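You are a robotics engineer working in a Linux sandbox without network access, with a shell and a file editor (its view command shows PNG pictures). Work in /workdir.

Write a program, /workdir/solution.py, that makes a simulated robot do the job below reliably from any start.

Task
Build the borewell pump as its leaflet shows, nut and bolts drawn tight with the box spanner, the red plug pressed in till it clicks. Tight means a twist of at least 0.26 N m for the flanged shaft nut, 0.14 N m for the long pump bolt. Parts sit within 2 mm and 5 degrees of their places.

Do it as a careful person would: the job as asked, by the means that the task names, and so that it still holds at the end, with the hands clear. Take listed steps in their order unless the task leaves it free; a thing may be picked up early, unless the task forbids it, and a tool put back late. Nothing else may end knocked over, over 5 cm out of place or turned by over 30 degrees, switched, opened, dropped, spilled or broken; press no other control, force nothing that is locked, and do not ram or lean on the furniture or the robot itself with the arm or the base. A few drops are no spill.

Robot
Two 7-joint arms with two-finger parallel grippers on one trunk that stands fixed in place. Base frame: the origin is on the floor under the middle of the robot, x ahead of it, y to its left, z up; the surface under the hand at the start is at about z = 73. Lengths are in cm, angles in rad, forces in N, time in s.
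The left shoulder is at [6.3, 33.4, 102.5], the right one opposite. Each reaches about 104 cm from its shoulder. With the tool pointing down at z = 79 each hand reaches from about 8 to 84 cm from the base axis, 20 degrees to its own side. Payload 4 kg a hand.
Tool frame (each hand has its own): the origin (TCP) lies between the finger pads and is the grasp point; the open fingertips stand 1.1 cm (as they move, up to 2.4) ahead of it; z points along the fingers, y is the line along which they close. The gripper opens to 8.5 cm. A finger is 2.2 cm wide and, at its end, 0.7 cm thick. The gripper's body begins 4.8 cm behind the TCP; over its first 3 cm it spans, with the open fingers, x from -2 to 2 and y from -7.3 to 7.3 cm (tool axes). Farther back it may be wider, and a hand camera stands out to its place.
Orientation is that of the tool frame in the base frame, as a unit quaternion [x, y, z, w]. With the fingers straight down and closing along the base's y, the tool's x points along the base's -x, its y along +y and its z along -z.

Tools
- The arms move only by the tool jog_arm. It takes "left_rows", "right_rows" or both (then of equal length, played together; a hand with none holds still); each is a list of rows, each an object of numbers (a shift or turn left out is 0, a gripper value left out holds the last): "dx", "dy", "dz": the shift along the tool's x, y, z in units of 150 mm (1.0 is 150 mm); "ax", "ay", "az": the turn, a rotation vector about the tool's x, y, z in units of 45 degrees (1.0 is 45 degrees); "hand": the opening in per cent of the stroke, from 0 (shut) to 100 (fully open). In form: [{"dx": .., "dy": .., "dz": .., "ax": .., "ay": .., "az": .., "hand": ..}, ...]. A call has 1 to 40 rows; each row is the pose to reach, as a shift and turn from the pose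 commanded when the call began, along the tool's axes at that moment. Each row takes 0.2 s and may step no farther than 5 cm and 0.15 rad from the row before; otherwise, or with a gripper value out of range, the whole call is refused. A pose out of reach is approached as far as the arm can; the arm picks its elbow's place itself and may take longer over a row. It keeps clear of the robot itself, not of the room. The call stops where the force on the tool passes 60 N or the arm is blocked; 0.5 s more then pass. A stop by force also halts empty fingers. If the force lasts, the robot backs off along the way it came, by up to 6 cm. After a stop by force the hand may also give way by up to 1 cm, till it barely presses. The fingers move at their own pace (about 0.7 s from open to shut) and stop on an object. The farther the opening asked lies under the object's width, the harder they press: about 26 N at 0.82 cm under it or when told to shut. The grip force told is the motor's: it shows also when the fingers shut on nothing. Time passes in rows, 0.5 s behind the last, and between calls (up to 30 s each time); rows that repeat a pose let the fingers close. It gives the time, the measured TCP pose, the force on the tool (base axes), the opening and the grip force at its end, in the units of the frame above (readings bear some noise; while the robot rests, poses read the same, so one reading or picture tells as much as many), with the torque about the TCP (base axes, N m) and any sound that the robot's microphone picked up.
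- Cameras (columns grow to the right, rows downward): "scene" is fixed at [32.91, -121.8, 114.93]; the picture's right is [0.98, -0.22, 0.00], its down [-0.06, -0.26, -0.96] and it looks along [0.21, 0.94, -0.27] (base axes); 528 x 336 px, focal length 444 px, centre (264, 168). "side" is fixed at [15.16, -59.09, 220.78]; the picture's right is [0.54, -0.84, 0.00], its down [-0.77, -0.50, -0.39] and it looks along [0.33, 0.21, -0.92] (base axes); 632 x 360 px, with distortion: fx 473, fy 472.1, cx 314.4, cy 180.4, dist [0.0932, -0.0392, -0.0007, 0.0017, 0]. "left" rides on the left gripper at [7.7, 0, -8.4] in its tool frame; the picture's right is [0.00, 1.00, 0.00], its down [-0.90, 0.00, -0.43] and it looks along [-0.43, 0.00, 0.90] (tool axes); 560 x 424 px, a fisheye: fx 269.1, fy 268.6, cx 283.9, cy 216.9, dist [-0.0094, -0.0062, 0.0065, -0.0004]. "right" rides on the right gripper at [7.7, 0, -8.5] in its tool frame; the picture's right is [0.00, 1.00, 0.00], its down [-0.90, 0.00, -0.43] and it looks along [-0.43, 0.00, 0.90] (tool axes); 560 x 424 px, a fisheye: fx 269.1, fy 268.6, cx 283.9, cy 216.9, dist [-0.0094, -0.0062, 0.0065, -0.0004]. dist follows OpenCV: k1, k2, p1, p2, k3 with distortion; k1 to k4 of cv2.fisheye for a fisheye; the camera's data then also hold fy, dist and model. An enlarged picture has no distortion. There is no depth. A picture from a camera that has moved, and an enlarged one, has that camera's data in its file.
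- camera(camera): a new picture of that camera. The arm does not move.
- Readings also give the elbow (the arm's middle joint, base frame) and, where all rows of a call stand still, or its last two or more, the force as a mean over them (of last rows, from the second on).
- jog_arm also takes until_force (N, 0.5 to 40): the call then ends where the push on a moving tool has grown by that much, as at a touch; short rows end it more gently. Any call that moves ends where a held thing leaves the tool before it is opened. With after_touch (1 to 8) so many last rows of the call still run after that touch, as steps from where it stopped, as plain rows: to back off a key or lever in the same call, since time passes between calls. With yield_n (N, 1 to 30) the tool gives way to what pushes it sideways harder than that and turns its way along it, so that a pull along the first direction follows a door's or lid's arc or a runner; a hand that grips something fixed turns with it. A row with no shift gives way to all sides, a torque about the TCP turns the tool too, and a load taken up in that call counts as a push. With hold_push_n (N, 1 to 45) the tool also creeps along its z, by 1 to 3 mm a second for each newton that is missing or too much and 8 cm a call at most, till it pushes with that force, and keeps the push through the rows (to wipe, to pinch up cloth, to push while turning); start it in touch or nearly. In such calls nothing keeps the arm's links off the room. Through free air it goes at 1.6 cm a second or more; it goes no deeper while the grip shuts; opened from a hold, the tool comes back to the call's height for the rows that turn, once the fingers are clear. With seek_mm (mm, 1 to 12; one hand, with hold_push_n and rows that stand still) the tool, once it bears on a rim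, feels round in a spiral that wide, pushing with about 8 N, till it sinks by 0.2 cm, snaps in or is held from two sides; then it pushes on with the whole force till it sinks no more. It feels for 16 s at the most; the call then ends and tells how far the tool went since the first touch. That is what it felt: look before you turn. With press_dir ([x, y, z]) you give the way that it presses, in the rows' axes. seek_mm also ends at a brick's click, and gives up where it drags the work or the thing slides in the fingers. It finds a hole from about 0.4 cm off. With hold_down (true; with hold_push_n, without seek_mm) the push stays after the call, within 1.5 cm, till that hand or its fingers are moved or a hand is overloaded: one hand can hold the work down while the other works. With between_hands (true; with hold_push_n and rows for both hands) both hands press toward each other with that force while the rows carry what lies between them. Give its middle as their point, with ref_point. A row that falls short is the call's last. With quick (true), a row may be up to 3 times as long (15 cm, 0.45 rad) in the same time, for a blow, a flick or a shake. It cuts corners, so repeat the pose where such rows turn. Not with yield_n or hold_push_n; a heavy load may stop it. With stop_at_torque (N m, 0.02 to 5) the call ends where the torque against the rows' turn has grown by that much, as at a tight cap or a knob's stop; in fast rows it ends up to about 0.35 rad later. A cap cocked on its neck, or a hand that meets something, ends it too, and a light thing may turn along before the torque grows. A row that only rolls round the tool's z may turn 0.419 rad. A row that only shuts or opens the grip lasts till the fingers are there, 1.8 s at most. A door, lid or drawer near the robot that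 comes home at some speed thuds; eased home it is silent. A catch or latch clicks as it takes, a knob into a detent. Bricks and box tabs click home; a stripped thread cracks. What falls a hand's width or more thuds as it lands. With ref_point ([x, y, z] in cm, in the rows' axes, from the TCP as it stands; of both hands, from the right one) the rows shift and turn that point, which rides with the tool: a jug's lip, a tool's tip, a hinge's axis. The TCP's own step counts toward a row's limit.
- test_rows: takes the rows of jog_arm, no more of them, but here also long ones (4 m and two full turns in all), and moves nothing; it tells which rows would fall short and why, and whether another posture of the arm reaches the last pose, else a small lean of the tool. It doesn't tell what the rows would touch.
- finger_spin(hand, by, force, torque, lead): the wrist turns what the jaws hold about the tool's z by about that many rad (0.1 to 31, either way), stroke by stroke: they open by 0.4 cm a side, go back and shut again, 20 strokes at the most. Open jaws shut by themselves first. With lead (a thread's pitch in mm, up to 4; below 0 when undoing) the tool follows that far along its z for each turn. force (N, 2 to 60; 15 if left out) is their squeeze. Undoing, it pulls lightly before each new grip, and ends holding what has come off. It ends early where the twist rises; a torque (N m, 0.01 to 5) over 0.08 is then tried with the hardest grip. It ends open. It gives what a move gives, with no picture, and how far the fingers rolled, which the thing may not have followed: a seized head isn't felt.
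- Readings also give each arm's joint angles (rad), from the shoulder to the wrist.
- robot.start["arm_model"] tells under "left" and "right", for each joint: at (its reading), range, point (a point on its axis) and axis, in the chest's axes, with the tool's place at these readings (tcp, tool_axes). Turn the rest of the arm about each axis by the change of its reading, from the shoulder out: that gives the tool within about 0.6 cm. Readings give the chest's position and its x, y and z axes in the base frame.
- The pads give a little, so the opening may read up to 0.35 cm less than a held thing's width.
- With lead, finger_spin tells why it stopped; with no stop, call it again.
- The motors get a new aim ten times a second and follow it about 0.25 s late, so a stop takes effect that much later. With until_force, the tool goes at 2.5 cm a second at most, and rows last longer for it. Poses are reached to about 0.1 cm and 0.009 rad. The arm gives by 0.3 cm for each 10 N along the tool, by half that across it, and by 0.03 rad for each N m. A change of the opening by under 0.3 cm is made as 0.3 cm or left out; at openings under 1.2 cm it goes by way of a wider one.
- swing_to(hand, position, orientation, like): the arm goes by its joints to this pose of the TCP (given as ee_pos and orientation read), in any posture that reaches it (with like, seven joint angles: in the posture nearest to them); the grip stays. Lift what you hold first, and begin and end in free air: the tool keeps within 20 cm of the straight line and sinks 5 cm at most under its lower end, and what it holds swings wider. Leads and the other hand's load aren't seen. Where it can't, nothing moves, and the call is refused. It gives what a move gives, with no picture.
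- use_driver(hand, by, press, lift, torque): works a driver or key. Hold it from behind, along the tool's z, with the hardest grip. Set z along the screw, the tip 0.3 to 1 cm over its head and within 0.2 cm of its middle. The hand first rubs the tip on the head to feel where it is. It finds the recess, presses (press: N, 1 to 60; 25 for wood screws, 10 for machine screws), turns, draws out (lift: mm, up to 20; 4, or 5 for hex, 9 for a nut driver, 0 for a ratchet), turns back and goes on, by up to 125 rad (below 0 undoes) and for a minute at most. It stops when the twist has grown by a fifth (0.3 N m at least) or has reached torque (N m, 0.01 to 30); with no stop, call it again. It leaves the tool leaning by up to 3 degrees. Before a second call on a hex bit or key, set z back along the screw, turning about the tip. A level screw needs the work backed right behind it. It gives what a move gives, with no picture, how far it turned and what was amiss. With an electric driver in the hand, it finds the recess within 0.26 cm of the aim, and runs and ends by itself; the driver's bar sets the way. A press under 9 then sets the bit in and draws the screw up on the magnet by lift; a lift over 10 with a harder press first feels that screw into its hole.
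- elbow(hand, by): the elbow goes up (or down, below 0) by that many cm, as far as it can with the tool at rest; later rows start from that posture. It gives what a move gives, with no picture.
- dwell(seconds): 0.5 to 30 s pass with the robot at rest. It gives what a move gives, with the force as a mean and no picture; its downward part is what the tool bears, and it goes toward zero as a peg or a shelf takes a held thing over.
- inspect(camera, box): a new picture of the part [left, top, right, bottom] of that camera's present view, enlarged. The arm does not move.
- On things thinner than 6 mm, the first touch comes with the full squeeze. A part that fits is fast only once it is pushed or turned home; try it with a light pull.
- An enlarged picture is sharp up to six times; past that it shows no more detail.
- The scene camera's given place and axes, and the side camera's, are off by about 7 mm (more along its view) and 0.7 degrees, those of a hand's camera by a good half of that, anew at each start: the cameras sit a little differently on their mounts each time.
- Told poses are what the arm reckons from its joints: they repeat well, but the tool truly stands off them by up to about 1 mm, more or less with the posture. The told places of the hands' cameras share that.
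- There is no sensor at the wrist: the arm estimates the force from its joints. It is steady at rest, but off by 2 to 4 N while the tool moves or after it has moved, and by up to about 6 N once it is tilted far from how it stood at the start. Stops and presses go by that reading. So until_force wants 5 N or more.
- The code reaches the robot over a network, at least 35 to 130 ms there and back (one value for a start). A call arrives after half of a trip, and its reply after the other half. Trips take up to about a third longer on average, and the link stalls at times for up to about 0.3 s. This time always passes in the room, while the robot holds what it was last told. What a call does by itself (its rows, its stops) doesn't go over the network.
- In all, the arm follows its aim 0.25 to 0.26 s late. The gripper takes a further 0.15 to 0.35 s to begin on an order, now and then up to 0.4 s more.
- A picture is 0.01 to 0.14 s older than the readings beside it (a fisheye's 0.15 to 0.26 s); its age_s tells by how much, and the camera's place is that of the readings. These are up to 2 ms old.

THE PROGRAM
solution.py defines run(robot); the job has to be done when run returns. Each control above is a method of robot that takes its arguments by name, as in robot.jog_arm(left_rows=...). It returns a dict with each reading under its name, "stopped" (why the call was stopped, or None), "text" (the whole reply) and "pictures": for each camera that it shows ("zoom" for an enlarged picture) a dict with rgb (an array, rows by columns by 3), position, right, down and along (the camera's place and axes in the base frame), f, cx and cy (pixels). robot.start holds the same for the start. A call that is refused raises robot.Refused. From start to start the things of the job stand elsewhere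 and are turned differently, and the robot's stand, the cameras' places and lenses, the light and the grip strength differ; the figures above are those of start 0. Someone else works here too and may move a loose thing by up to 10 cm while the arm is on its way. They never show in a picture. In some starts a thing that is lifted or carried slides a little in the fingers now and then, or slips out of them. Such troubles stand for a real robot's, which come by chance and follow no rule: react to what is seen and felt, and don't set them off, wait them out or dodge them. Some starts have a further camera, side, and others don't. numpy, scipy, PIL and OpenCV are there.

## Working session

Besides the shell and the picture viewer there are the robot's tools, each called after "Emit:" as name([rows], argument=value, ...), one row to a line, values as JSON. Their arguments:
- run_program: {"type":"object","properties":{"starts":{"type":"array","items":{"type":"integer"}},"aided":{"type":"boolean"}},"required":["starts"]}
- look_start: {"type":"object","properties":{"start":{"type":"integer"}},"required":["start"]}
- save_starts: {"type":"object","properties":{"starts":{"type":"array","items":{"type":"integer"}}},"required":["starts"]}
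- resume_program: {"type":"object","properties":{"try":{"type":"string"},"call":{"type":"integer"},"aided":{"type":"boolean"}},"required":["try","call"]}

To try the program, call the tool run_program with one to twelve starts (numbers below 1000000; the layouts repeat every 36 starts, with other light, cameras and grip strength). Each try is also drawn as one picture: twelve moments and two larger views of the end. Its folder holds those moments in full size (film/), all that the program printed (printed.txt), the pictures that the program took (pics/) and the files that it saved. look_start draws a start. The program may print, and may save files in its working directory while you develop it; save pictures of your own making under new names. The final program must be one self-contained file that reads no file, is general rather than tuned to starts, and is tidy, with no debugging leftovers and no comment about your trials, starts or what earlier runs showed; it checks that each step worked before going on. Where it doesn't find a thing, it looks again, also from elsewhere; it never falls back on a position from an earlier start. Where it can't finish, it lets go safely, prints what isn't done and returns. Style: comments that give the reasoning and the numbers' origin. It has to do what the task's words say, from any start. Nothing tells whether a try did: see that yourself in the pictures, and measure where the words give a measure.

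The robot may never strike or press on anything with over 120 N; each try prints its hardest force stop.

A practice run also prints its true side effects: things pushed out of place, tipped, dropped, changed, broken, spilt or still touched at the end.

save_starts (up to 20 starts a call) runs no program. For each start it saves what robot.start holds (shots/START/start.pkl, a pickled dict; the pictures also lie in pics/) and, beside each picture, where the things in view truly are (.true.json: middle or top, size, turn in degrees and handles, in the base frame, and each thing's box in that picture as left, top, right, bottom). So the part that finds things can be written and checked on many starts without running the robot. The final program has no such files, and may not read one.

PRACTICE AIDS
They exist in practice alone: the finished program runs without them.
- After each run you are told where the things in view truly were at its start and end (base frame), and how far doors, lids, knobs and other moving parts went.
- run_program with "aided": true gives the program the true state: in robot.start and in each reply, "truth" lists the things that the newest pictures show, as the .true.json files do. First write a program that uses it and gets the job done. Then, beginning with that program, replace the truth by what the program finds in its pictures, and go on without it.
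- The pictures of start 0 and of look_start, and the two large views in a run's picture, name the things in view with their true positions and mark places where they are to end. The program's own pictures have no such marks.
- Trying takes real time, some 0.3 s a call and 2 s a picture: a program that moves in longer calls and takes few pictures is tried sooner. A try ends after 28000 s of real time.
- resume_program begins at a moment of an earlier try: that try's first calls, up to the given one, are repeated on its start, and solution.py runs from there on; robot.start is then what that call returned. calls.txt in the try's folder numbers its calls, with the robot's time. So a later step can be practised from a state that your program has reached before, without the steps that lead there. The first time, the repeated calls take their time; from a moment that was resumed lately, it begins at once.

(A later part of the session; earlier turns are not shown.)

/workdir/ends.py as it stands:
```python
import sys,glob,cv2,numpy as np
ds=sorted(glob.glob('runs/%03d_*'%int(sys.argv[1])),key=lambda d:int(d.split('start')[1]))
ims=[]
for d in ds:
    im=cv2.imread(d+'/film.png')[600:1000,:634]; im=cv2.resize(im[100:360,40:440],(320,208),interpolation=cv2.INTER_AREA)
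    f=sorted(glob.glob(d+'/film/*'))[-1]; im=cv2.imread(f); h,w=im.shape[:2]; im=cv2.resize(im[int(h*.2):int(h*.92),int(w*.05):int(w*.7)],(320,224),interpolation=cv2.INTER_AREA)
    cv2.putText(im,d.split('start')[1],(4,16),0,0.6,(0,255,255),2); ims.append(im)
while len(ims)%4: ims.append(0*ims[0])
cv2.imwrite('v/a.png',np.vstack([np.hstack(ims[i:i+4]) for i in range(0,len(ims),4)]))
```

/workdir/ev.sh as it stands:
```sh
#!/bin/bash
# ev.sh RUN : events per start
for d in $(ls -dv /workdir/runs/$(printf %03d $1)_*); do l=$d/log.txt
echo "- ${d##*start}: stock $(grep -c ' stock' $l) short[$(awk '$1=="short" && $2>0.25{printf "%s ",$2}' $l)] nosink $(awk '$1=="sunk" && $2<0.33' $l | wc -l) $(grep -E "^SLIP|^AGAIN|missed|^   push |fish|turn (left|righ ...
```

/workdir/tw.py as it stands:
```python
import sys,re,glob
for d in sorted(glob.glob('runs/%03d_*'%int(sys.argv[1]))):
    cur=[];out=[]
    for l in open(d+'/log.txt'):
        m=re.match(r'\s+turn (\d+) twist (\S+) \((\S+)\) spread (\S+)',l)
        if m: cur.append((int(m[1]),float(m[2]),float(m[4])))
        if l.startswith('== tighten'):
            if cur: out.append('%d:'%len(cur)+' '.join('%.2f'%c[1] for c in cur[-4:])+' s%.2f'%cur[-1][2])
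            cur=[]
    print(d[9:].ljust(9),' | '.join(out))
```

Emit:
run_program(starts=[83,92,93,94,95,96,97,108,109,110,111,112])

```text
start 83: the program ran to its end; ended at 2118 s after 825 calls; force stops 0; side effects: none; picture: runs/072_start83/film.png
truly, at the start (base frame, cm): fibre thrust washer middle [63.7, -3.8, 74.7], turned -90.0 degrees; black stage impeller middle [63.0, 10.7, 74.0], turned -70.0 degrees; cream diffuser bowl middle [58.8, -36.6, 74.2], turned 176.0 degrees; black stage impeller middle [30.8, 1.5, 74.0], turned 109.0 degrees; cream diffuser bowl middle [67.6, -33.9, 74.2], turned 147.0 degrees; black stage impeller middle [31.4, -23.8, 74.0], turned -104.0 degrees; cream diffuser bowl middle [40.3, -47.6, 74.2], turned 71.0 degrees; black stage impeller middle [51.7, -3.7, 74.0], turned 105.0 degrees; cream diffuser bowl middle [54.3, -53.6, 74.2], turned 19.0 degrees; grey valve body middle [68.9, -17.1, 74.9], turned 90.0 degrees; blue valve poppet middle [63.0, 18.0, 74.3], turned -8.0 degrees; brass discharge head middle [57.9, -71.0, 75.1], turned -13.0 degrees; flanged shaft nut middle [63.7, -8.5, 74.7], turned -90.0 degrees; long pump bolt middle [71.8, 4.5, 81.7], turned -90.0 degrees; long pump bolt middle [72.2, 0.4, 81.7], turned -90.0 degrees; red dust plug middle [49.4, -35.1, 73.9], turned -129.0 degrees
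truly, at the end (base frame, cm): fibre thrust washer middle [57.5, -25.0, 77.4], turned -81.0 degrees; black stage impeller middle [57.5, -25.0, 84.6], turned -96.0 degrees; cream diffuser bowl middle [57.5, -25.0, 82.8], turned -175.0 degrees; black stage impeller middle [57.5, -25.0, 80.6], turned 84.0 degrees; cream diffuser bowl middle [57.4, -25.0, 84.8], turned 146.0 degrees; black stage impeller middle [57.5, -25.0, 78.6], turned -154.0 degrees; cream diffuser bowl middle [57.5, -25.0, 78.8], turned 101.0 degrees; black stage impeller middle [57.5, -25.0, 82.6], turned 85.0 degrees; cream diffuser bowl middle [57.5, -25.0, 80.8], turned 54.0 degrees; grey valve body middle [57.5, -25.0, 87.5], turned 85.0 degrees; blue valve poppet middle [57.5, -25.0, 89.6], turned -33.0 degrees; brass discharge head middle [57.5, -25.0, 91.1], turned 90.0 degrees; flanged shaft nut middle [57.5, -25.0, 87.3], turned -139.0 degrees; long pump bolt middle [57.5, -29.0, 84.2], turned 154.0 degrees; long pump bolt middle [57.5, -21.0, 84.2], turned 117.0 degrees; red dust plug middle [57.4, -25.0, 93.5], turned -121.0 degrees
The pump is built.

start 92: the program ran to its end; ended at 1920 s after 774 calls; force stops 0; side effects: none; picture: runs/072_start92/film.png
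truly, at the start (base frame, cm): fibre thrust washer middle [68.7, -8.8, 74.7], turned -90.0 degrees; black stage impeller middle [54.9, -7.0, 74.0], turned -160.0 degrees; cream diffuser bowl middle [55.6, -38.5, 74.2], turned -114.0 degrees; black stage impeller middle [43.2, -13.7, 74.0], turned 5.0 degrees; cream diffuser bowl middle [52.8, -19.9, 74.2], turned -154.0 degrees; black stage impeller middle [68.9, -19.0, 74.0], turned 168.0 degrees; cream diffuser bowl middle [45.4, -31.8, 74.2], turned -84.0 degrees; black stage impeller middle [77.1, -27.3, 74.0], turned 72.0 degrees; cream diffuser bowl middle [74.4, -53.3, 74.2], turned -159.0 degrees; bronze shaft sleeve middle [61.9, -10.0, 73.6], turned -122.0 degrees; grey valve body middle [65.9, -47.7, 74.9], turned 175.0 degrees; blue valve poppet middle [59.6, 6.9, 74.3], turned -107.0 degrees; brass discharge head middle [63.5, -62.9, 75.1], turned 77.0 degrees; flanged shaft nut middle [68.7, -13.5, 74.7], turned -90.0 degrees; long pump bolt middle [76.8, -0.5, 81.7], turned -90.0 degrees; long pump bolt middle [77.2, -4.6, 81.7], turned -90.0 degrees
truly, at the end (base frame, cm): fibre thrust washer middle [62.4, -30.0, 77.4], turned -88.0 degrees; black stage impeller middle [62.5, -30.0, 80.6], turned -149.0 degrees; cream diffuser bowl middle [62.5, -30.0, 82.8], turned -104.0 degrees; black stage impeller middle [62.5, -30.0, 78.6], turned -32.0 degrees; cream diffuser bowl middle [62.5, -30.0, 80.8], turned 171.0 degrees; black stage impeller middle [62.5, -30.0, 82.6], turned 150.0 degrees; cream diffuser bowl middle [62.5, -30.0, 78.8], turned -84.0 degrees; black stage impeller middle [62.5, -30.0, 84.6], turned 89.0 degrees; cream diffuser bowl middle [62.5, -30.0, 84.8], turned -158.0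 degrees; bronze shaft sleeve middle [62.5, -29.9, 86.2], turned -148.0 degrees; grey valve body middle [62.5, -30.0, 87.5], turned -167.0 degrees; blue valve poppet middle [62.4, -30.0, 89.6], turned -143.0 degrees; brass discharge head middle [62.5, -30.0, 91.1], turned 90.0 degrees; flanged shaft nut middle [62.5, -30.0, 87.3], turned -123.0 degrees; long pump bolt middle [62.5, -34.0, 84.2], turned 171.0 degrees; long pump bolt middle [62.5, -26.0, 84.2], turned 127.0 degrees
The pump is built.

start 93: the program ran to its end; ended at 1754 s after 664 calls; force stops 0; side effects: none; picture: runs/072_start93/film.png
truly, at the start (base frame, cm): fibre thrust washer middle [63.7, -3.8, 74.7], turned -90.0 degrees; black stage impeller middle [45.8, -25.4, 74.0], turned 173.0 degrees; cream diffuser bowl middle [67.4, -33.3, 74.2], turned -92.0 degrees; black stage impeller middle [44.7, -12.6, 74.0], turned -80.0 degrees; cream diffuser bowl middle [54.9, -40.6, 74.2], turned 124.0 degrees; black stage impeller middle [80.7, 7.8, 74.0], turned 58.0 degrees; cream diffuser bowl middle [33.6, -26.1, 74.2], turned -28.0 degrees; black stage impeller middle [38.9, 5.3, 74.0], turned 147.0 degrees; cream diffuser bowl middle [34.8, -56.1, 74.2], turned -43.0 degrees; bronze shaft sleeve middle [43.8, 16.9, 73.6], turned 128.0 degrees; grey valve body middle [69.6, -20.7, 74.9], turned 125.0 degrees; blue valve poppet middle [55.2, -7.7, 74.3], turned -164.0 degrees; brass discharge head middle [65.2, -65.0, 75.1], turned 117.0 degrees; flanged shaft nut middle [63.7, -8.5, 74.7], turned -90.0 degrees; long pump bolt middle [71.8, 4.5, 81.7], turned -90.0 degrees; long pump bolt middle [72.2, 0.4, 81.7], turned -90.0 degrees
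truly, at the end (base frame, cm): fibre thrust washer middle [57.5, -25.0, 77.4], turned -79.0 degrees; black stage impeller middle [57.5, -25.0, 78.6], turned 151.0 degrees; cream diffuser bowl middle [57.5, -25.0, 84.8], turned -62.0 degrees; black stage impeller middle [57.5, -25.0, 80.6], turned -90.0 degrees; cream diffuser bowl middle [57.5, -25.0, 82.8], turned 140.0 degrees; black stage impeller middle [57.5, -25.0, 84.6], turned -33.0 degrees; cream diffuser bowl middle [57.5, -25.0, 78.8], turned -42.0 degrees; black stage impeller middle [57.5, -25.0, 82.6], turned 88.0 degrees; cream diffuser bowl middle [57.5, -25.0, 80.8], turned 3.0 degrees; bronze shaft sleeve middle [57.5, -25.0, 86.2], turned 74.0 degrees; grey valve body middle [57.5, -25.0, 87.5], turned 115.0 degrees; blue valve poppet middle [57.5, -25.0, 89.6], turned -164.0 degrees; brass discharge head middle [57.5, -25.0, 91.1], turned 90.0 degrees; flanged shaft nut middle [57.5, -25.0, 87.3], turned -122.0 degrees; long pump bolt middle [57.5, -29.0, 84.2], turned 157.0 degrees; long pump bolt middle [57.5, -21.0, 84.2], turned 132.0 degrees
The pump is built.

start 94: the program ran to its end; ended at 1858 s after 719 calls; force stops 0; side effects: none; picture: runs/072_start94/film.png
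truly, at the start (base frame, cm): fibre thrust washer middle [63.7, -3.8, 74.7], turned -90.0 degrees; black stage impeller middle [40.6, 10.0, 74.0], turned 174.0 degrees; cream diffuser bowl middle [67.3, -32.7, 74.2], turned 20.0 degrees; black stage impeller middle [82.4, 2.0, 74.0], turned -127.0 degrees; cream diffuser bowl middle [68.8, -61.8, 74.2], turned -8.0 degrees; black stage impeller middle [42.5, -3.4, 74.0], turned -100.0 degrees; cream diffuser bowl middle [36.0, -26.0, 74.2], turned 125.0 degrees; black stage impeller middle [49.5, -11.5, 74.0], turned 92.0 degrees; cream diffuser bowl middle [50.4, -33.7, 74.2], turned 46.0 degrees; bronze shaft sleeve middle [56.5, -11.0, 73.6], turned -8.0 degrees; grey valve body middle [64.9, -16.8, 74.9], turned 122.0 degrees; blue valve poppet middle [56.7, -3.2, 74.3], turned 22.0 degrees; brass discharge head middle [69.2, -45.0, 75.1], turned -24.0 degrees; flanged shaft nut middle [63.7, -8.5, 74.7], turned -90.0 degrees; long pump bolt middle [71.8, 4.5, 81.7], turned -90.0 degrees; long pump bolt middle [72.2, 0.4, 81.7], turned -90.0 degrees
truly, at the end (base frame, cm): fibre thrust washer middle [57.5, -25.0, 77.4], turned -78.0 degrees; black stage impeller middle [57.5, -25.0, 82.6], turned 145.0 degrees; cream diffuser bowl middle [57.5, -25.0, 82.8], turned 49.0 degrees; black stage impeller middle [57.5, -25.0, 84.6], turned 145.0 degrees; cream diffuser bowl middle [57.5, -25.0, 84.8], turned 27.0 degrees; black stage impeller middle [57.5, -25.0, 78.6], turned -151.0 degrees; cream diffuser bowl middle [57.5, -25.0, 78.8], turned 119.0 degrees; black stage impeller middle [57.5, -25.0, 80.6], turned 88.0 degrees; cream diffuser bowl middle [57.5, -25.0, 80.8], turned 56.0 degrees; bronze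 shaft sleeve middle [57.5, -25.0, 86.2], turned -11.0 degrees; grey valve body middle [57.4, -25.0, 87.5], turned -93.0 degrees; blue valve poppet middle [57.4, -25.0, 89.6], turned 2.0 degrees; brass discharge head middle [57.5, -25.0, 91.1], turned -90.0 degrees; flanged shaft nut middle [57.5, -25.0, 87.3], turned -112.0 degrees; long pump bolt middle [57.5, -29.0, 84.2], turned 169.0 degrees; long pump bolt middle [57.5, -21.0, 84.2], turned 145.0 degrees
The pump is built.

start 95: the program ran to its end; ended at 2005 s after 804 calls; force stops 0; side effects: none; picture: runs/072_start95/film.png
truly, at the start (base frame, cm): fibre thrust washer middle [63.7, -3.8, 74.7], turned -90.0 degrees; black stage impeller middle [55.0, -8.9, 74.0], turned 152.0 degrees; cream diffuser bowl middle [33.5, -29.8, 74.2], turned -78.0 degrees; black stage impeller middle [41.1, 2.5, 74.0], turned 174.0 degrees; cream diffuser bowl middle [55.5, -52.4, 74.2], turned -178.0 degrees; black stage impeller middle [87.3, 8.0, 74.0], turned 97.0 degrees; cream diffuser bowl middle [66.9, -45.9, 74.2], turned 46.0 degrees; black stage impeller middle [59.7, 7.3, 74.0], turned -126.0 degrees; cream diffuser bowl middle [55.7, -43.4, 74.2], turned 59.0 degrees; bronze shaft sleeve middle [81.7, -1.0, 73.6], turned -83.0 degrees; grey valve body middle [73.3, -21.7, 74.9], turned -169.0 degrees; blue valve poppet middle [65.1, -20.0, 74.3], turned -80.0 degrees; brass discharge head middle [44.0, -68.8, 75.1], turned 161.0 degrees; flanged shaft nut middle [63.7, -8.5, 74.7], turned -90.0 degrees; long pump bolt middle [71.8, 4.5, 81.7], turned -90.0 degrees; long pump bolt middle [72.2, 0.4, 81.7], turned -90.0 degrees
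truly, at the end (base frame, cm): fibre thrust washer middle [57.6, -25.0, 77.4], turned -80.0 degrees; black stage impeller middle [57.5, -25.0, 80.6], turned 151.0 degrees; cream diffuser bowl middle [57.5, -25.0, 78.8], turned -88.0 degrees; black stage impeller middle [57.5, -24.9, 78.6], turned 149.0 degrees; cream diffuser bowl middle [57.5, -25.0, 82.8], turned -148.0 degrees; black stage impeller middle [57.5, -25.0, 84.6], turned 87.0 degrees; cream diffuser bowl middle [57.4, -25.0, 84.8], turned 66.0 degrees; black stage impeller middle [57.5, -25.0, 82.6], turned -154.0 degrees; cream diffuser bowl middle [57.5, -25.0, 80.8], turned 59.0 degrees; bronze shaft sleeve middle [57.5, -25.0, 86.2], turned -176.0 degrees; grey valve body middle [57.4, -25.0, 87.5], turned -138.0 degrees; blue valve poppet middle [57.4, -25.0, 89.6], turned 45.0 degrees; brass discharge head middle [57.5, -25.0, 91.1], turned -90.0 degrees; flanged shaft nut middle [57.5, -25.0, 87.3], turned -120.0 degrees; long pump bolt middle [57.5, -29.0, 84.2], turned -114.0 degrees; long pump bolt middle [57.5, -21.0, 84.2], turned 116.0 degrees
The pump is built.

start 96: the program ran to its end; ended at 1615 s after 619 calls; force stops 0; side effects: none; picture: runs/072_start96/film.png
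truly, at the start (base frame, cm): fibre thrust washer middle [63.7, -3.8, 74.7], turned -90.0 degrees; black stage impeller middle [41.7, -17.7, 74.0], turned -8.0 degrees; cream diffuser bowl middle [68.7, -32.9, 74.2], turned 130.0 degrees; black stage impeller middle [49.3, -32.4, 74.0], turned -139.0 degrees; cream diffuser bowl middle [41.4, -44.0, 74.2], turned 15.0 degrees; black stage impeller middle [52.0, 18.0, 74.0], turned -35.0 degrees; cream diffuser bowl middle [68.8, -19.9, 74.2], turned -148.0 degrees; black stage impeller middle [50.2, 5.1, 74.0], turned -17.0 degrees; cream diffuser bowl middle [49.0, -53.8, 74.2], turned 73.0 degrees; bronze shaft sleeve middle [41.3, -32.3, 73.6], turned 176.0 degrees; grey valve body middle [58.6, -34.6, 74.9], turned -138.0 degrees; blue valve poppet middle [50.9, -2.1, 74.3], turned 39.0 degrees; brass discharge head middle [58.6, -50.7, 75.1], turned -89.0 degrees; flanged shaft nut middle [63.7, -8.6, 74.7], turned -93.0 degrees; long pump bolt middle [71.8, 4.5, 81.7], turned -90.0 degrees; long pump bolt middle [72.2, 0.4, 81.7], turned -90.0 degrees
truly, at the end (base frame, cm): fibre thrust washer middle [57.5, -25.0, 77.4], turned -81.0 degrees; black stage impeller middle [57.5, -25.0, 78.6], turned -31.0 degrees; cream diffuser bowl middle [57.5, -25.0, 82.8], turned 151.0 degrees; black stage impeller middle [57.5, -25.0, 80.6], turned -152.0 degrees; cream diffuser bowl middle [57.5, -25.0, 78.8], turned 40.0 degrees; black stage impeller middle [57.5, -25.0, 84.6], turned -94.0 degrees; cream diffuser bowl middle [57.5, -25.0, 84.8], turned -141.0 degrees; black stage impeller middle [57.5, -25.0, 82.6], turned -33.0 degrees; cream diffuser bowl middle [57.4, -25.0, 80.8], turned 108.0 degrees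; bronze shaft sleeve middle [57.5, -25.0, 86.2], turned 171.0 degrees; grey valve body middle [57.5, -25.0, 87.5], turned -136.0 degrees; blue valve poppet middle [57.5, -25.0, 89.6], turned 15.0 degrees; brass discharge head middle [57.5, -25.0, 91.1], turned -90.0 degrees; flanged shaft nut middle [57.5, -25.0, 87.3], turned -117.0 degrees; long pump bolt middle [57.5, -29.0, 84.2], turned -172.0 degrees; long pump bolt middle [57.5, -21.0, 84.2], turned 161.0 degrees
The pump is built.

start 97: the program ran to its end; ended at 1790 s after 662 calls; force stops 0; side effects: none; picture: runs/072_start97/film.png
truly, at the start (base frame, cm): fibre thrust washer middle [68.7, -8.8, 74.7], turned -90.0 degrees; black stage impeller middle [57.8, -4.0, 74.0], turned 148.0 degrees; cream diffuser bowl middle [48.4, -23.6, 74.2], turned -82.0 degrees; black stage impeller middle [58.0, -15.2, 74.0], turned 12.0 degrees; cream diffuser bowl middle [49.5, -32.1, 74.2], turned 7.0 degrees; black stage impeller middle [59.0, 12.0, 74.0], turned 152.0 degrees; cream diffuser bowl middle [52.9, -59.5, 74.2], turned -94.0 degrees; black stage impeller middle [71.7, -18.5, 74.0], turned -14.0 degrees; cream diffuser bowl middle [68.9, -61.1, 74.2], turned 132.0 degrees; bronze shaft sleeve middle [42.0, -14.6, 73.6], turned 51.0 degrees; grey valve body middle [73.0, -27.4, 74.9], turned -40.0 degrees; blue valve poppet middle [45.6, -4.6, 74.3], turned -79.0 degrees; brass discharge head middle [63.8, -46.3, 75.1], turned -110.0 degrees; flanged shaft nut middle [68.7, -13.5, 74.7], turned -90.0 degrees; long pump bolt middle [76.8, -0.5, 81.7], turned -90.0 degrees; long pump bolt middle [77.2, -4.6, 81.7], turned -90.0 degrees
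truly, at the end (base frame, cm): fibre thrust washer middle [62.5, -30.0, 77.4], turned -83.0 degrees; black stage impeller middle [62.5, -30.0, 80.6], turned 149.0 degrees; cream diffuser bowl middle [62.5, -30.0, 78.8], turned -101.0 degrees; black stage impeller middle [62.5, -30.0, 78.6], turned -30.0 degrees; cream diffuser bowl middle [62.5, -30.0, 80.8], turned 7.0 degrees; black stage impeller middle [62.5, -30.0, 84.6], turned 86.0 degrees; cream diffuser bowl middle [62.5, -30.0, 82.8], turned -64.0 degrees; black stage impeller middle [62.5, -30.0, 82.6], turned -33.0 degrees; cream diffuser bowl middle [62.4, -30.0, 84.8], turned 159.0 degrees; bronze shaft sleeve middle [62.5, -30.0, 86.2], turned 22.0 degrees; grey valve body middle [62.5, -30.0, 87.5], turned -78.0 degrees; blue valve poppet middle [62.5, -30.0, 89.6], turned -112.0 degrees; brass discharge head middle [62.5, -30.0, 91.1], turned -90.0 degrees; flanged shaft nut middle [62.5, -30.0, 87.3], turned -122.0 degrees; long pump bolt middle [62.5, -34.0, 84.2], turned 167.0 degrees; long pump bolt middle [62.5, -26.0, 84.2], turned 138.0 degrees
The pump is built.

start 108: the program ran to its end; ended at 1755 s after 650 calls; force stops 0; side effects: none; picture: runs/072_start108/film.png
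truly, at the start (base frame, cm): fibre thrust washer middle [63.7, -3.8, 74.7], turned -90.0 degrees; black stage impeller middle [40.2, -0.5, 74.0], turned -94.0 degrees; cream diffuser bowl middle [57.6, -49.4, 74.2], turned 7.0 degrees; black stage impeller middle [38.3, -24.7, 74.0], turned 118.0 degrees; cream diffuser bowl middle [39.7, -43.2, 74.2], turned 95.0 degrees; black stage impeller middle [42.0, -15.7, 74.0], turned 62.0 degrees; cream diffuser bowl middle [49.1, -42.6, 74.2], turned 105.0 degrees; black stage impeller middle [47.3, -4.3, 74.0], turned -80.0 degrees; cream diffuser bowl middle [74.3, -61.6, 74.2], turned 61.0 degrees; bronze shaft sleeve middle [79.2, 6.7, 73.6], turned 149.0 degrees; grey valve body middle [70.8, -27.1, 74.9], turned 45.0 degrees; blue valve poppet middle [53.1, 9.6, 74.3], turned 50.0 degrees; brass discharge head middle [67.9, -44.1, 75.1], turned 58.0 degrees; flanged shaft nut middle [63.7, -8.5, 74.7], turned -90.0 degrees; long pump bolt middle [71.8, 4.5, 81.7], turned -90.0 degrees; long pump bolt middle [72.2, 0.4, 81.7], turned -90.0 degrees
truly, at the end (base frame, cm): fibre thrust washer middle [57.5, -24.9, 77.4], turned -79.0 degrees; black stage impeller middle [57.5, -25.0, 82.6], turned -149.0 degrees; cream diffuser bowl middle [57.5, -24.9, 82.8], turned 31.0 degrees; black stage impeller middle [57.5, -25.0, 78.6], turned 91.0 degrees; cream diffuser bowl middle [57.5, -25.0, 78.8], turned 120.0 degrees; black stage impeller middle [57.5, -25.0, 80.6], turned 30.0 degrees; cream diffuser bowl middle [57.5, -24.9, 80.8], turned 135.0 degrees; black stage impeller middle [57.5, -25.0, 84.6], turned -90.0 degrees; cream diffuser bowl middle [57.5, -24.9, 84.8], turned 91.0 degrees; bronze shaft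 sleeve middle [57.5, -24.9, 86.2], turned 74.0 degrees; grey valve body middle [57.5, -25.0, 87.5], turned 51.0 degrees; blue valve poppet middle [57.5, -25.0, 89.6], turned 15.0 degrees; brass discharge head middle [57.5, -25.0, 91.1], turned 90.0 degrees; flanged shaft nut middle [57.5, -25.0, 87.3], turned -111.0 degrees; long pump bolt middle [57.5, -29.0, 84.2], turned 173.0 degrees; long pump bolt middle [57.5, -21.0, 84.2], turned 130.0 degrees
The pump is built.

start 109: the program ran to its end; ended at 1742 s after 649 calls; force stops 0; side effects: none; picture: runs/072_start109/film.png
truly, at the start (base frame, cm): fibre thrust washer middle [63.7, -3.8, 74.7], turned -90.0 degrees; black stage impeller middle [62.4, 17.0, 74.0], turned -159.0 degrees; cream diffuser bowl middle [27.4, -40.9, 74.2], turned 4.0 degrees; black stage impeller middle [43.0, -9.8, 74.0], turned -70.0 degrees; cream diffuser bowl middle [48.9, -43.2, 74.2], turned 106.0 degrees; black stage impeller middle [76.7, 13.9, 74.0], turned 173.0 degrees; cream diffuser bowl middle [49.9, -59.3, 74.2], turned 94.0 degrees; black stage impeller middle [71.7, -16.7, 74.0], turned -166.0 degrees; cream diffuser bowl middle [36.2, -22.0, 74.2], turned 8.0 degrees; bronze shaft sleeve middle [51.9, -6.9, 73.6], turned 97.0 degrees; grey valve body middle [64.0, -52.4, 74.9], turned 87.0 degrees; blue valve poppet middle [64.4, 7.4, 74.3], turned -5.0 degrees; brass discharge head middle [80.3, -55.9, 75.1], turned -167.0 degrees; flanged shaft nut middle [63.7, -8.5, 74.7], turned -90.0 degrees; long pump bolt middle [71.8, 4.5, 81.7], turned -90.0 degrees; long pump bolt middle [72.2, 0.4, 81.7], turned -90.0 degrees
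truly, at the end (base frame, cm): fibre thrust washer middle [57.5, -25.0, 77.4], turned -82.0 degrees; black stage impeller middle [57.5, -25.0, 82.6], turned 148.0 degrees; cream diffuser bowl middle [57.5, -25.0, 78.8], turned 4.0 degrees; black stage impeller middle [57.5, -25.0, 78.6], turned -91.0 degrees; cream diffuser bowl middle [57.5, -25.0, 82.8], turned 126.0 degrees; black stage impeller middle [57.5, -25.0, 84.6], turned -94.0 degrees; cream diffuser bowl middle [57.5, -25.0, 84.8], turned 135.0 degrees; black stage impeller middle [57.5, -25.0, 80.6], turned -150.0 degrees; cream diffuser bowl middle [57.5, -25.0, 80.8], turned -3.0 degrees; bronze shaft sleeve middle [57.5, -25.0, 86.2], turned 74.0 degrees; grey valve body middle [57.4, -25.0, 87.5], turned 112.0 degrees; blue valve poppet middle [57.4, -25.0, 89.6], turned -10.0 degrees; brass discharge head middle [57.5, -25.0, 91.1], turned -90.0 degrees; flanged shaft nut middle [57.5, -25.0, 87.3], turned -121.0 degrees; long pump bolt middle [57.5, -29.0, 84.2], turned 170.0 degrees; long pump bolt middle [57.5, -21.0, 84.2], turned 150.0 degrees
The pump is built.

start 110: the program ran to its end; ended at 1691 s after 630 calls; force stops 0; side effects: none; picture: runs/072_start110/film.png
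truly, at the start (base frame, cm): fibre thrust washer middle [63.7, -3.8, 74.7], turned -90.0 degrees; black stage impeller middle [57.6, 9.5, 74.0], turned 60.0 degrees; cream diffuser bowl middle [42.5, -41.7, 74.2], turned 17.0 degrees; black stage impeller middle [40.8, -12.5, 74.0], turned -172.0 degrees; cream diffuser bowl middle [39.6, -59.2, 74.2], turned 112.0 degrees; black stage impeller middle [71.8, -21.5, 74.0], turned 130.0 degrees; cream diffuser bowl middle [47.3, -22.6, 74.2], turned -100.0 degrees; black stage impeller middle [49.6, -9.6, 74.0], turned -99.0 degrees; cream diffuser bowl middle [64.0, -37.4, 74.2], turned 87.0 degrees; bronze shaft sleeve middle [89.0, 3.0, 73.6], turned 133.0 degrees; grey valve body middle [53.6, -39.9, 74.9], turned 72.0 degrees; blue valve poppet middle [47.0, 13.7, 74.3], turned 34.0 degrees; brass discharge head middle [47.8, -70.6, 75.1], turned -33.0 degrees; flanged shaft nut middle [63.7, -8.5, 74.7], turned -90.0 degrees; long pump bolt middle [71.8, 4.5, 81.7], turned -90.0 degrees; long pump bolt middle [72.2, 0.4, 81.7], turned -90.0 degrees
truly, at the end (base frame, cm): fibre thrust washer middle [57.4, -25.0, 77.4], turned -79.0 degrees; black stage impeller middle [57.5, -25.0, 84.6], turned 26.0 degrees; cream diffuser bowl middle [57.5, -25.0, 78.8], turned 37.0 degrees; black stage impeller middle [57.5, -25.0, 78.6], turned 149.0 degrees; cream diffuser bowl middle [57.6, -25.0, 80.8], turned 157.0 degrees; black stage impeller middle [57.5, -25.0, 82.6], turned 147.0 degrees; cream diffuser bowl middle [57.5, -25.0, 82.8], turned -95.0 degrees; black stage impeller middle [57.5, -25.0, 80.6], turned -92.0 degrees; cream diffuser bowl middle [57.5, -25.0, 84.8], turned 102.0 degrees; bronze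 shaft sleeve middle [57.6, -25.0, 86.2], turned 31.0 degrees; grey valve body middle [57.4, -25.0, 87.5], turned 87.0 degrees; blue valve poppet middle [57.5, -25.0, 89.6], turned -7.0 degrees; brass discharge head middle [57.5, -25.0, 91.1], turned -90.0 degrees; flanged shaft nut middle [57.5, -25.0, 87.3], turned -123.0 degrees; long pump bolt middle [57.5, -29.0, 84.2], turned -172.0 degrees; long pump bolt middle [57.5, -21.0, 84.2], turned 172.0 degrees
The pump is built.

start 111: the program ran to its end; ended at 2324 s after 1008 calls; force stops 0; side effects: none; picture: runs/072_start111/film.png
truly, at the start (base frame, cm): fibre thrust washer middle [63.7, -8.8, 74.7], turned -90.0 degrees; black stage impeller middle [39.5, -33.9, 74.0], turned -161.0 degrees; cream diffuser bowl middle [33.8, -52.5, 74.2], turned 55.0 degrees; black stage impeller middle [45.3, 8.7, 74.0], turned -6.0 degrees; cream diffuser bowl middle [62.9, -46.7, 74.2], turned -102.0 degrees; black stage impeller middle [48.0, -25.3, 74.0], turned -23.0 degrees; cream diffuser bowl middle [42.9, -42.8, 74.2], turned -33.0 degrees; black stage impeller middle [53.3, -5.1, 74.0], turned 174.0 degrees; cream diffuser bowl middle [47.0, -65.4, 74.2], turned -49.0 degrees; bronze shaft sleeve middle [52.2, -15.2, 73.6], turned -99.0 degrees; grey valve body middle [70.0, -35.1, 74.9], turned -175.0 degrees; blue valve poppet middle [70.8, -24.1, 74.3], turned -152.0 degrees; brass discharge head middle [62.3, -72.6, 75.1], turned -27.0 degrees; flanged shaft nut middle [63.7, -13.5, 74.7], turned -90.0 degrees; long pump bolt middle [71.8, -0.5, 81.7], turned -90.0 degrees; long pump bolt middle [72.2, -4.6, 81.7], turned -90.0 degrees
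truly, at the end (base frame, cm): fibre thrust washer middle [57.4, -30.0, 77.4], turned -85.0 degrees; black stage impeller middle [57.5, -30.0, 78.6], turned 149.0 degrees; cream diffuser bowl middle [57.5, -30.0, 78.8], turned 96.0 degrees; black stage impeller middle [57.5, -30.0, 84.6], turned -32.0 degrees; cream diffuser bowl middle [57.5, -30.1, 84.8], turned -66.0 degrees; black stage impeller middle [57.5, -30.0, 80.6], turned -32.0 degrees; cream diffuser bowl middle [57.4, -30.0, 80.8], turned -13.0 degrees; black stage impeller middle [57.5, -30.0, 82.6], turned 146.0 degrees; cream diffuser bowl middle [57.5, -30.0, 82.8], turned -9.0 degrees; bronze shaft sleeve middle [57.5, -30.0, 86.2], turned -111.0 degrees; grey valve body middle [57.4, -30.0, 87.5], turned -169.0 degrees; blue valve poppet middle [57.4, -30.0, 89.6], turned -156.0 degrees; brass discharge head middle [57.5, -30.0, 91.1], turned 90.0 degrees; flanged shaft nut middle [57.5, -30.0, 87.3], turned -112.0 degrees; long pump bolt middle [57.5, -34.0, 84.2], turned 174.0 degrees; long pump bolt middle [57.5, -26.0, 84.2], turned 128.0 degrees
The pump is built.

start 112: the program ran to its end; ended at 1760 s after 663 calls; force stops 0; side effects: none; picture: runs/072_start112/film.png
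truly, at the start (base frame, cm): fibre thrust washer middle [68.7, -8.8, 74.7], turned -90.0 degrees; black stage impeller middle [67.0, 3.2, 74.0], turned 8.0 degrees; cream diffuser bowl middle [47.4, -57.8, 74.2], turned 60.0 degrees; black stage impeller middle [58.7, 11.5, 74.0], turned 17.0 degrees; cream diffuser bowl middle [46.2, -74.6, 74.2], turned -132.0 degrees; black stage impeller middle [72.8, -40.4, 74.0], turned 0.0 degrees; cream diffuser bowl middle [44.2, -36.1, 74.2], turned 10.0 degrees; black stage impeller middle [51.3, -28.0, 74.0], turned 104.0 degrees; cream diffuser bowl middle [83.8, -61.2, 74.2], turned 82.0 degrees; bronze shaft sleeve middle [71.2, -20.0, 73.6], turned 14.0 degrees; grey valve body middle [51.2, -45.3, 74.9], turned -166.0 degrees; blue valve poppet middle [57.1, 1.0, 74.3], turned 69.0 degrees; brass discharge head middle [68.7, -61.7, 75.1], turned 88.0 degrees; flanged shaft nut middle [68.7, -13.5, 74.7], turned -90.0 degrees; long pump bolt middle [76.8, -0.5, 81.7], turned -90.0 degrees; long pump bolt middle [77.2, -4.6, 81.7], turned -90.0 degrees
truly, at the end (base frame, cm): fibre thrust washer middle [62.5, -30.0, 77.4], turned -84.0 degrees; black stage impeller middle [62.5, -30.0, 84.6], turned 26.0 degrees; cream diffuser bowl middle [62.5, -30.0, 80.8], turned 96.0 degrees; black stage impeller middle [62.5, -30.0, 82.6], turned -30.0 degrees; cream diffuser bowl middle [62.5, -30.0, 82.8], turned -81.0 degrees; black stage impeller middle [62.5, -30.0, 80.6], turned 29.0 degrees; cream diffuser bowl middle [62.5, -30.0, 78.8], turned 15.0 degrees; black stage impeller middle [62.5, -30.0, 78.6], turned 90.0 degrees; cream diffuser bowl middle [62.5, -30.0, 84.8], turned 128.0 degrees; bronze shaft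 sleeve middle [62.5, -30.0, 86.2], turned -29.0 degrees; grey valve body middle [62.5, -30.0, 87.5], turned -145.0 degrees; blue valve poppet middle [62.5, -30.0, 89.6], turned 40.0 degrees; brass discharge head middle [62.5, -30.0, 91.1], turned 90.0 degrees; flanged shaft nut middle [62.5, -30.0, 87.3], turned -115.0 degrees; long pump bolt middle [62.5, -34.0, 84.2], turned -177.0 degrees; long pump bolt middle [62.5, -26.0, 84.2], turned 123.0 degrees
The pump is built.
```

```bash
cd /workdir; ./ev.sh 72; python3 tw.py 72; python3 ends.py 72; grep -c "OFF" runs/072*/log.txt | tr '\n' ' '
```

```text
- 83: stock 2 short[0.40 0.26 0.27 0.27 2.74 ] nosink 1  fish sleeve ; turn left sleeve 0 -> 0;SLIP valve body;SLIP poppet;SLIP spanner;
- 92: stock 2 short[2.68 ] nosink 0 SLIP valve body;SLIP valve body;
- 93: stock 1 short[2.72 2.78 2.74 ] nosink 0  turn left impeller 0 -> 0;
- 94: stock 1 short[3.97 3.87 3.85 3.78 3.81 0.66 2.84 ] nosink 0  turn left impeller 0 -> 0;
- 95: stock 2 short[2.68 2.79 2.72 ] nosink 0  push left sleeve ; turn left sleeve 0 -> 0;
- 96: stock 1 short[] nosink 0 
- 97: stock 1 short[2.63 2.67 ] nosink 0 
- 108: stock 1 short[] nosink 0  turn left sleeve 0 -> 0;
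- 109: stock 1 short[2.72 2.75 ] nosink 0 
- 110: stock 1 short[2.66 2.70 ] nosink 0  turn left sleeve 0 -> 0;
- 111: stock 5 short[2.69 ] nosink 2 SLIP spanner;SLIP spanner; turn right spanner 90 -> 0;SLIP spanner; turn right spanner 90 -> 0;SLIP spanner; turn right spanner 90 -> 0; turn right spanner 90 -> 0; turn right spanner 90 -> 0;SLIP spanner;
- 112: stock 1 short[2.61 0.60 ] nosink 0 
start108  7:0.23 0.36 0.60 0.69 s0.08 | 12:0.64 0.64 0.74 0.91 s0.12 | 18:-0.02 0.40 0.63 0.74 s0.08
start109  9:0.79 1.00 0.93 1.08 s0.08 | 12:0.43 0.56 0.64 0.71 s0.08 | 20:0.40 0.30 0.43 0.59 s0.08
start110  9:0.66 0.74 0.81 0.75 s0.07 | 11:0.51 0.64 0.74 0.85 s0.07 | 14:0.48 0.61 0.73 0.71 s0.07
start111  7:0.35 0.55 0.61 0.69 s0.08 | 11:0.94 0.67 0.78 0.80 s0.08 | 35:0.52 0.45 0.57 0.71 s0.35
start112  9:0.36 0.48 0.11 0.72 s0.06 | 10:0.33 0.37 0.45 0.69 s0.09 | 17:0.31 0.04 0.45 0.54 s0.06
start83   12:0.64 0.59 0.93 1.05 s0.08 | 14:0.43 0.50 0.64 0.60 s0.08 | 19:0.65 0.66 0.76 0.93 s0.08
start92   9:0.42 0.33 0.38 0.68 s0.08 | 7:0.55 0.69 0.59 0.76 s0.08 | 35:0.55 0.65 0.49 1.15 s0.12
start93   9:0.63 0.68 0.97 1.01 s0.08 | 13:0.73 0.79 0.87 0.97 s0.08 | 21:0.68 0.58 0.81 0.95 s0.13
start94   8:0.21 0.33 0.56 0.70 s0.07 | 10:0.39 0.55 0.57 0.66 s0.07 | 21:0.47 0.70 0.68 0.80 s0.07
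start95   10:0.55 0.59 0.10 0.75 s0.06 | 7:0.30 0.55 0.53 0.70 s0.06 | 40:0.28 0.23 0.37 1.11 s0.31
start96   8:0.33 0.36 0.53 0.70 s0.08 | 11:0.35 0.51 0.47 0.72 s0.08 | 18:0.06 0.63 0.78 0.75 s0.13
start97   8:0.51 0.53 0.85 0.71 s0.07 | 9:0.62 0.63 0.83 0.84 s0.07 | 22:0.78 0.35 0.72 0.66 s0.07
runs/072_start108/log.txt:0 runs/072_start109/log.txt:0 runs/072_start110/log.txt:1 runs/072_start111/log.txt:0 runs/072_start112/log.txt:1 runs/072_start83/log.txt:0 runs/072_start92/log.txt:1 runs/072_start93/log.txt:2 runs/072_start94/log.txt:2 runs/072_start95/log.txt:1 runs/072_start96/log.txt:0 runs/072_start97/log.txt:0 
```

View /workdir/v/a.png

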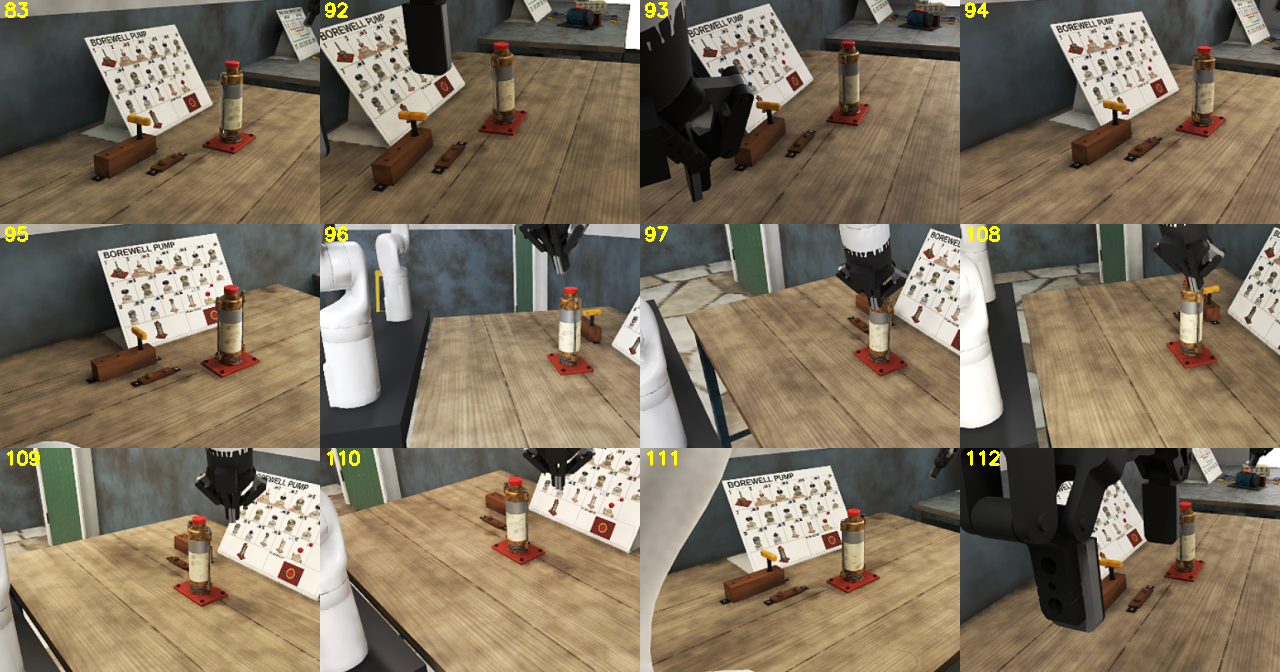

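```bash
cd /workdir; grep -n "short 3.97" -B6 -A32 runs/072_start94/log.txt | cut -c1-150 | grep -v "stopped in row"; echo; awk '/== shaft nut/{f=1} f' runs/072_start111/log.txt | grep -E "==|SLIP|trace|turn right|missed|stock|AGAIN" | cut -c1-170
```

```text
142-    turn 56 twist 0.70 (0.80) spread 0.07
143-== tighten the nut at call 393 t 954
144-  #397 held SPANNER 0.73 d [-0.13 -0.14  0.18 -0.67  0.07 -0.18] sd [0.03 0.   0.04 0.1  0.3  4.98]
145-  #399 sight HOLE 0.83 d [-0.09  0.02  0.04  0.    0.    0.  ] sd [0.02 0.   0.04 0.   0.   0.  ]
146-   OFF [ 0.249 -0.076  1.031  0.001 -0.013 -0.004] [ 0.15   0.956 -0.67   1.215  0.993  0.887  2.086] ['time_s: 969.1', 'left_ee_pos: [45.72, 51.0
148:   short 3.97 [-1.3 -0.2 -4.9]
150-   short 3.87 [-0.2 -0.1 -1.2]
152-   short 3.85 [ 0.2 -0.2 -2.5]
154-   short 3.78 [-1.8  0.7 -1.5]
156-   short 3.81 [-2.1  0.2 -2.2]
157-  #421 held SPANNER 0.68 d [-0.43  0.11 -0.1   0.59  6.94 -0.56] sd [0.03 0.   0.04 0.32 0.32 2.65]
158-  #423 sight HOLE 0.83 d [-0.05  0.03  0.05  0.    0.    0.  ] sd [0.02 0.   0.04 0.   0.   0.  ]
159-   short -0.05 [-0.6  0.1 -2.1]
160-== spanner back after the nut at call 429 t 1003
161-   plan valve body cost 4.2 lean 30 turn -90
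162-   TEST [ 0.25  0.92 -0.45  1.41  1.14  0.63  1.82] would fall short: row 29, 30, 31, 32, 33, 34, 35, 36, 37, 38, 39, 40 (row 29: joint 7 at its e
163-   swung [-0.44  0.47  0.15  1.33  0.47  1.34 -1.63] off 0.05
164-  #441 examine VALVE 0.62 d [ 0.13 -0.03 -0.13  0.    0.    0.  ] sd [0.   0.   0.01 0.   0.   0.  ]
165-   plan valve body cost 4.2 lean 30 turn -90
166-  #449 held VALVE 0.66 d [-0.01 -0.07 -0.18 -0.78  0.38 -0.23] sd [0.03 0.03 0.02 0.54 0.55 0.  ]
167-  #449 sight pump 0.52 d [ 0.01 -0.02  0.    0.    0.    0.  ] sd [0.   0.01 0.02 0.   0.   0.  ]
168-   short -0.02 [-1.   0.  -0.3]
169-   wound [-1.14  1.07 -1.52  1.69  0.71  1.07  0.81]
170-   swung [-0.59  0.48 -0.09  1.32 -0.48  1.22  1.4 ] off 0.01
171-  #461 check pump 0.50 d [ 0.02 -0.06  0.04  0.    0.    0.  ] sd [0.   0.01 0.02 0.   0.   0.  ]
172-  #461 check VALVE 0.57 d [-0.01  0.08 -0.06 -0.08  0.12  0.  ] sd [0.01 0.02 0.02 0.15 0.15 0.  ]
173-== valve body at call 461 t 1077
174-   plan poppet cost 0.0 lean 30 turn 61
175-  #465 examine POPPET 0.65 d [-0.04  0.19 -0.05  0.    0.    0.  ] sd [0.   0.   0.02 0.   0.   0.  ]
176-   plan poppet cost 0.0 lean 30 turn 61
177-  #473 held POPPET 0.69 d [-0.02  0.02 -0.03  0.42  0.69 -0.14] sd [0.02 0.01 0.03 0.32 0.45 0.  ]
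178-  #473 sight pump 0.51 d [-0.02  0.03 -0.01  0.    0.    0.  ] sd [0.   0.   0.02 0.   0.   0.  ]
179-   short -0.02 [-3.3  0.5 -0.6]
180-  #480 check pump 0.53 d [ 0.01  0.02 -0.05  0.    0.    0.  ] sd [0.   0.01 0.01 0.   0.   0.  ]

== shaft nut at call 315 t 785
SLIP the spanner keeps slipping out of the fingers [ 71.31 -11.06  90.11]
SLIP the spanner keeps slipping out of the fingers [ 64.67 -21.66  90.17]
  #353,357 trace spanner 0.36 tilt 0 mid [ 71.93 -11.23  79.02] low 1.22 axis [-0.  0.  1.]
   stock [('valv', 70.0, -35.2), ('head', 62.6, -72.8), ('popp', 70.8, -24.2), ('plug', 53.8, -45.0), ('span~', 64.5, -27.7)]
  #389,399 trace spanner 0.63 tilt 90 mid [ 64.5  -27.7   73.72] low -0.10 axis [ 0.28 -0.96 -0.01]
   turn right spanner tilt 90 -> 0 lean -45 -> 45 head -74 turn 60 at [ 52.947 -10.675] drop 0.0
SLIP the spanner keeps slipping out of the fingers [ 57.11 -24.81  96.97]
  #434,438 trace spanner 0.35 tilt 78 mid [ 58.78 -14.83  74.87] low -0.31 axis [-0.31  0.93  0.2 ]
   stock [('valv', 70.0, -35.0), ('head', 62.4, -72.8), ('popp', 70.8, -24.2), ('plug', 53.8, -45.0), ('span~', 59.4, -14.8)]
  #470,474 trace spanner 0.62 tilt 90 mid [ 59.45 -14.84  73.76] low -0.07 axis [-0.18  0.98 -0.01]
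   turn right spanner tilt 90 -> 0 lean -35 -> 55 head 101 turn -90 at [ 52.947 -10.675] drop 0.9
SLIP the spanner keeps slipping out of the fingers [ 59.91 -18.02  81.18]
  #486,490 trace spanner 0.61 tilt 90 mid [ 59.45 -15.22  73.75] low -0.09 axis [-0.19  0.98 -0.01]
   turn right spanner tilt 90 -> 0 lean -35 -> 55 head 101 turn -90 at [ 52.947 -10.675] drop 0.9
  #508,512 trace spanner 0.41 tilt 0 mid [ 53.88 -12.45  78.13] low 0.33 axis [-0.  0.  1.]
   stock [('valv', 70.0, -35.2), ('head', 62.6, -72.8), ('popp', 70.8, -24.2), ('plug', 53.8, -45.0), ('span~', 55.1, -14.2)]
  #544,548 trace spanner 0.79 tilt 90 mid [ 55.12 -14.17  73.76] low -0.05 axis [ 0.6  -0.8  -0.01]
   turn right spanner tilt 90 -> 0 lean 50 -> -40 head 127 turn 90 at [ 52.947 -10.675] drop 0.7
  #565,569 trace spanner 0.38 tilt 21 mid [ 53.6  -12.65  78.54] low 0.76 axis [-0.1   0.34  0.94]
   stock [('valv', 70.0, -35.0), ('head', 62.4, -72.8), ('popp', 70.8, -24.2), ('plug', 53.8, -45.0), ('span~', 53.5, -12.7)]
  #607,611 trace spanner 0.74 tilt 90 mid [ 53.55 -12.73  73.79] low -0.03 axis [ 0.32 -0.95 -0.01]
   turn right spanner tilt 90 -> 0 lean -35 -> 55 head -72 turn -90 at [ 52.947 -10.675] drop 0.9
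== tighten the nut at call 676 t 1456
== spanner back after the nut at call 688 t 1476
== valve body at call 707 t 1509
== poppet at call 726 t 1543
== discharge head at call 746 t 1584
== first bolt at call 777 t 1818
== second bolt at call 816 t 2060
SLIP the spanner keeps slipping out of the fingers [ 71.59 -11.16  88.41]
== tighten the first bolt at call 873 t 2147
== tighten the second bolt at call 968 t 2249
== spanner back after the bolts at call 983 t 2274
== plug at call 1002 t 2306
== press the plug at call 1006 t 2320
```

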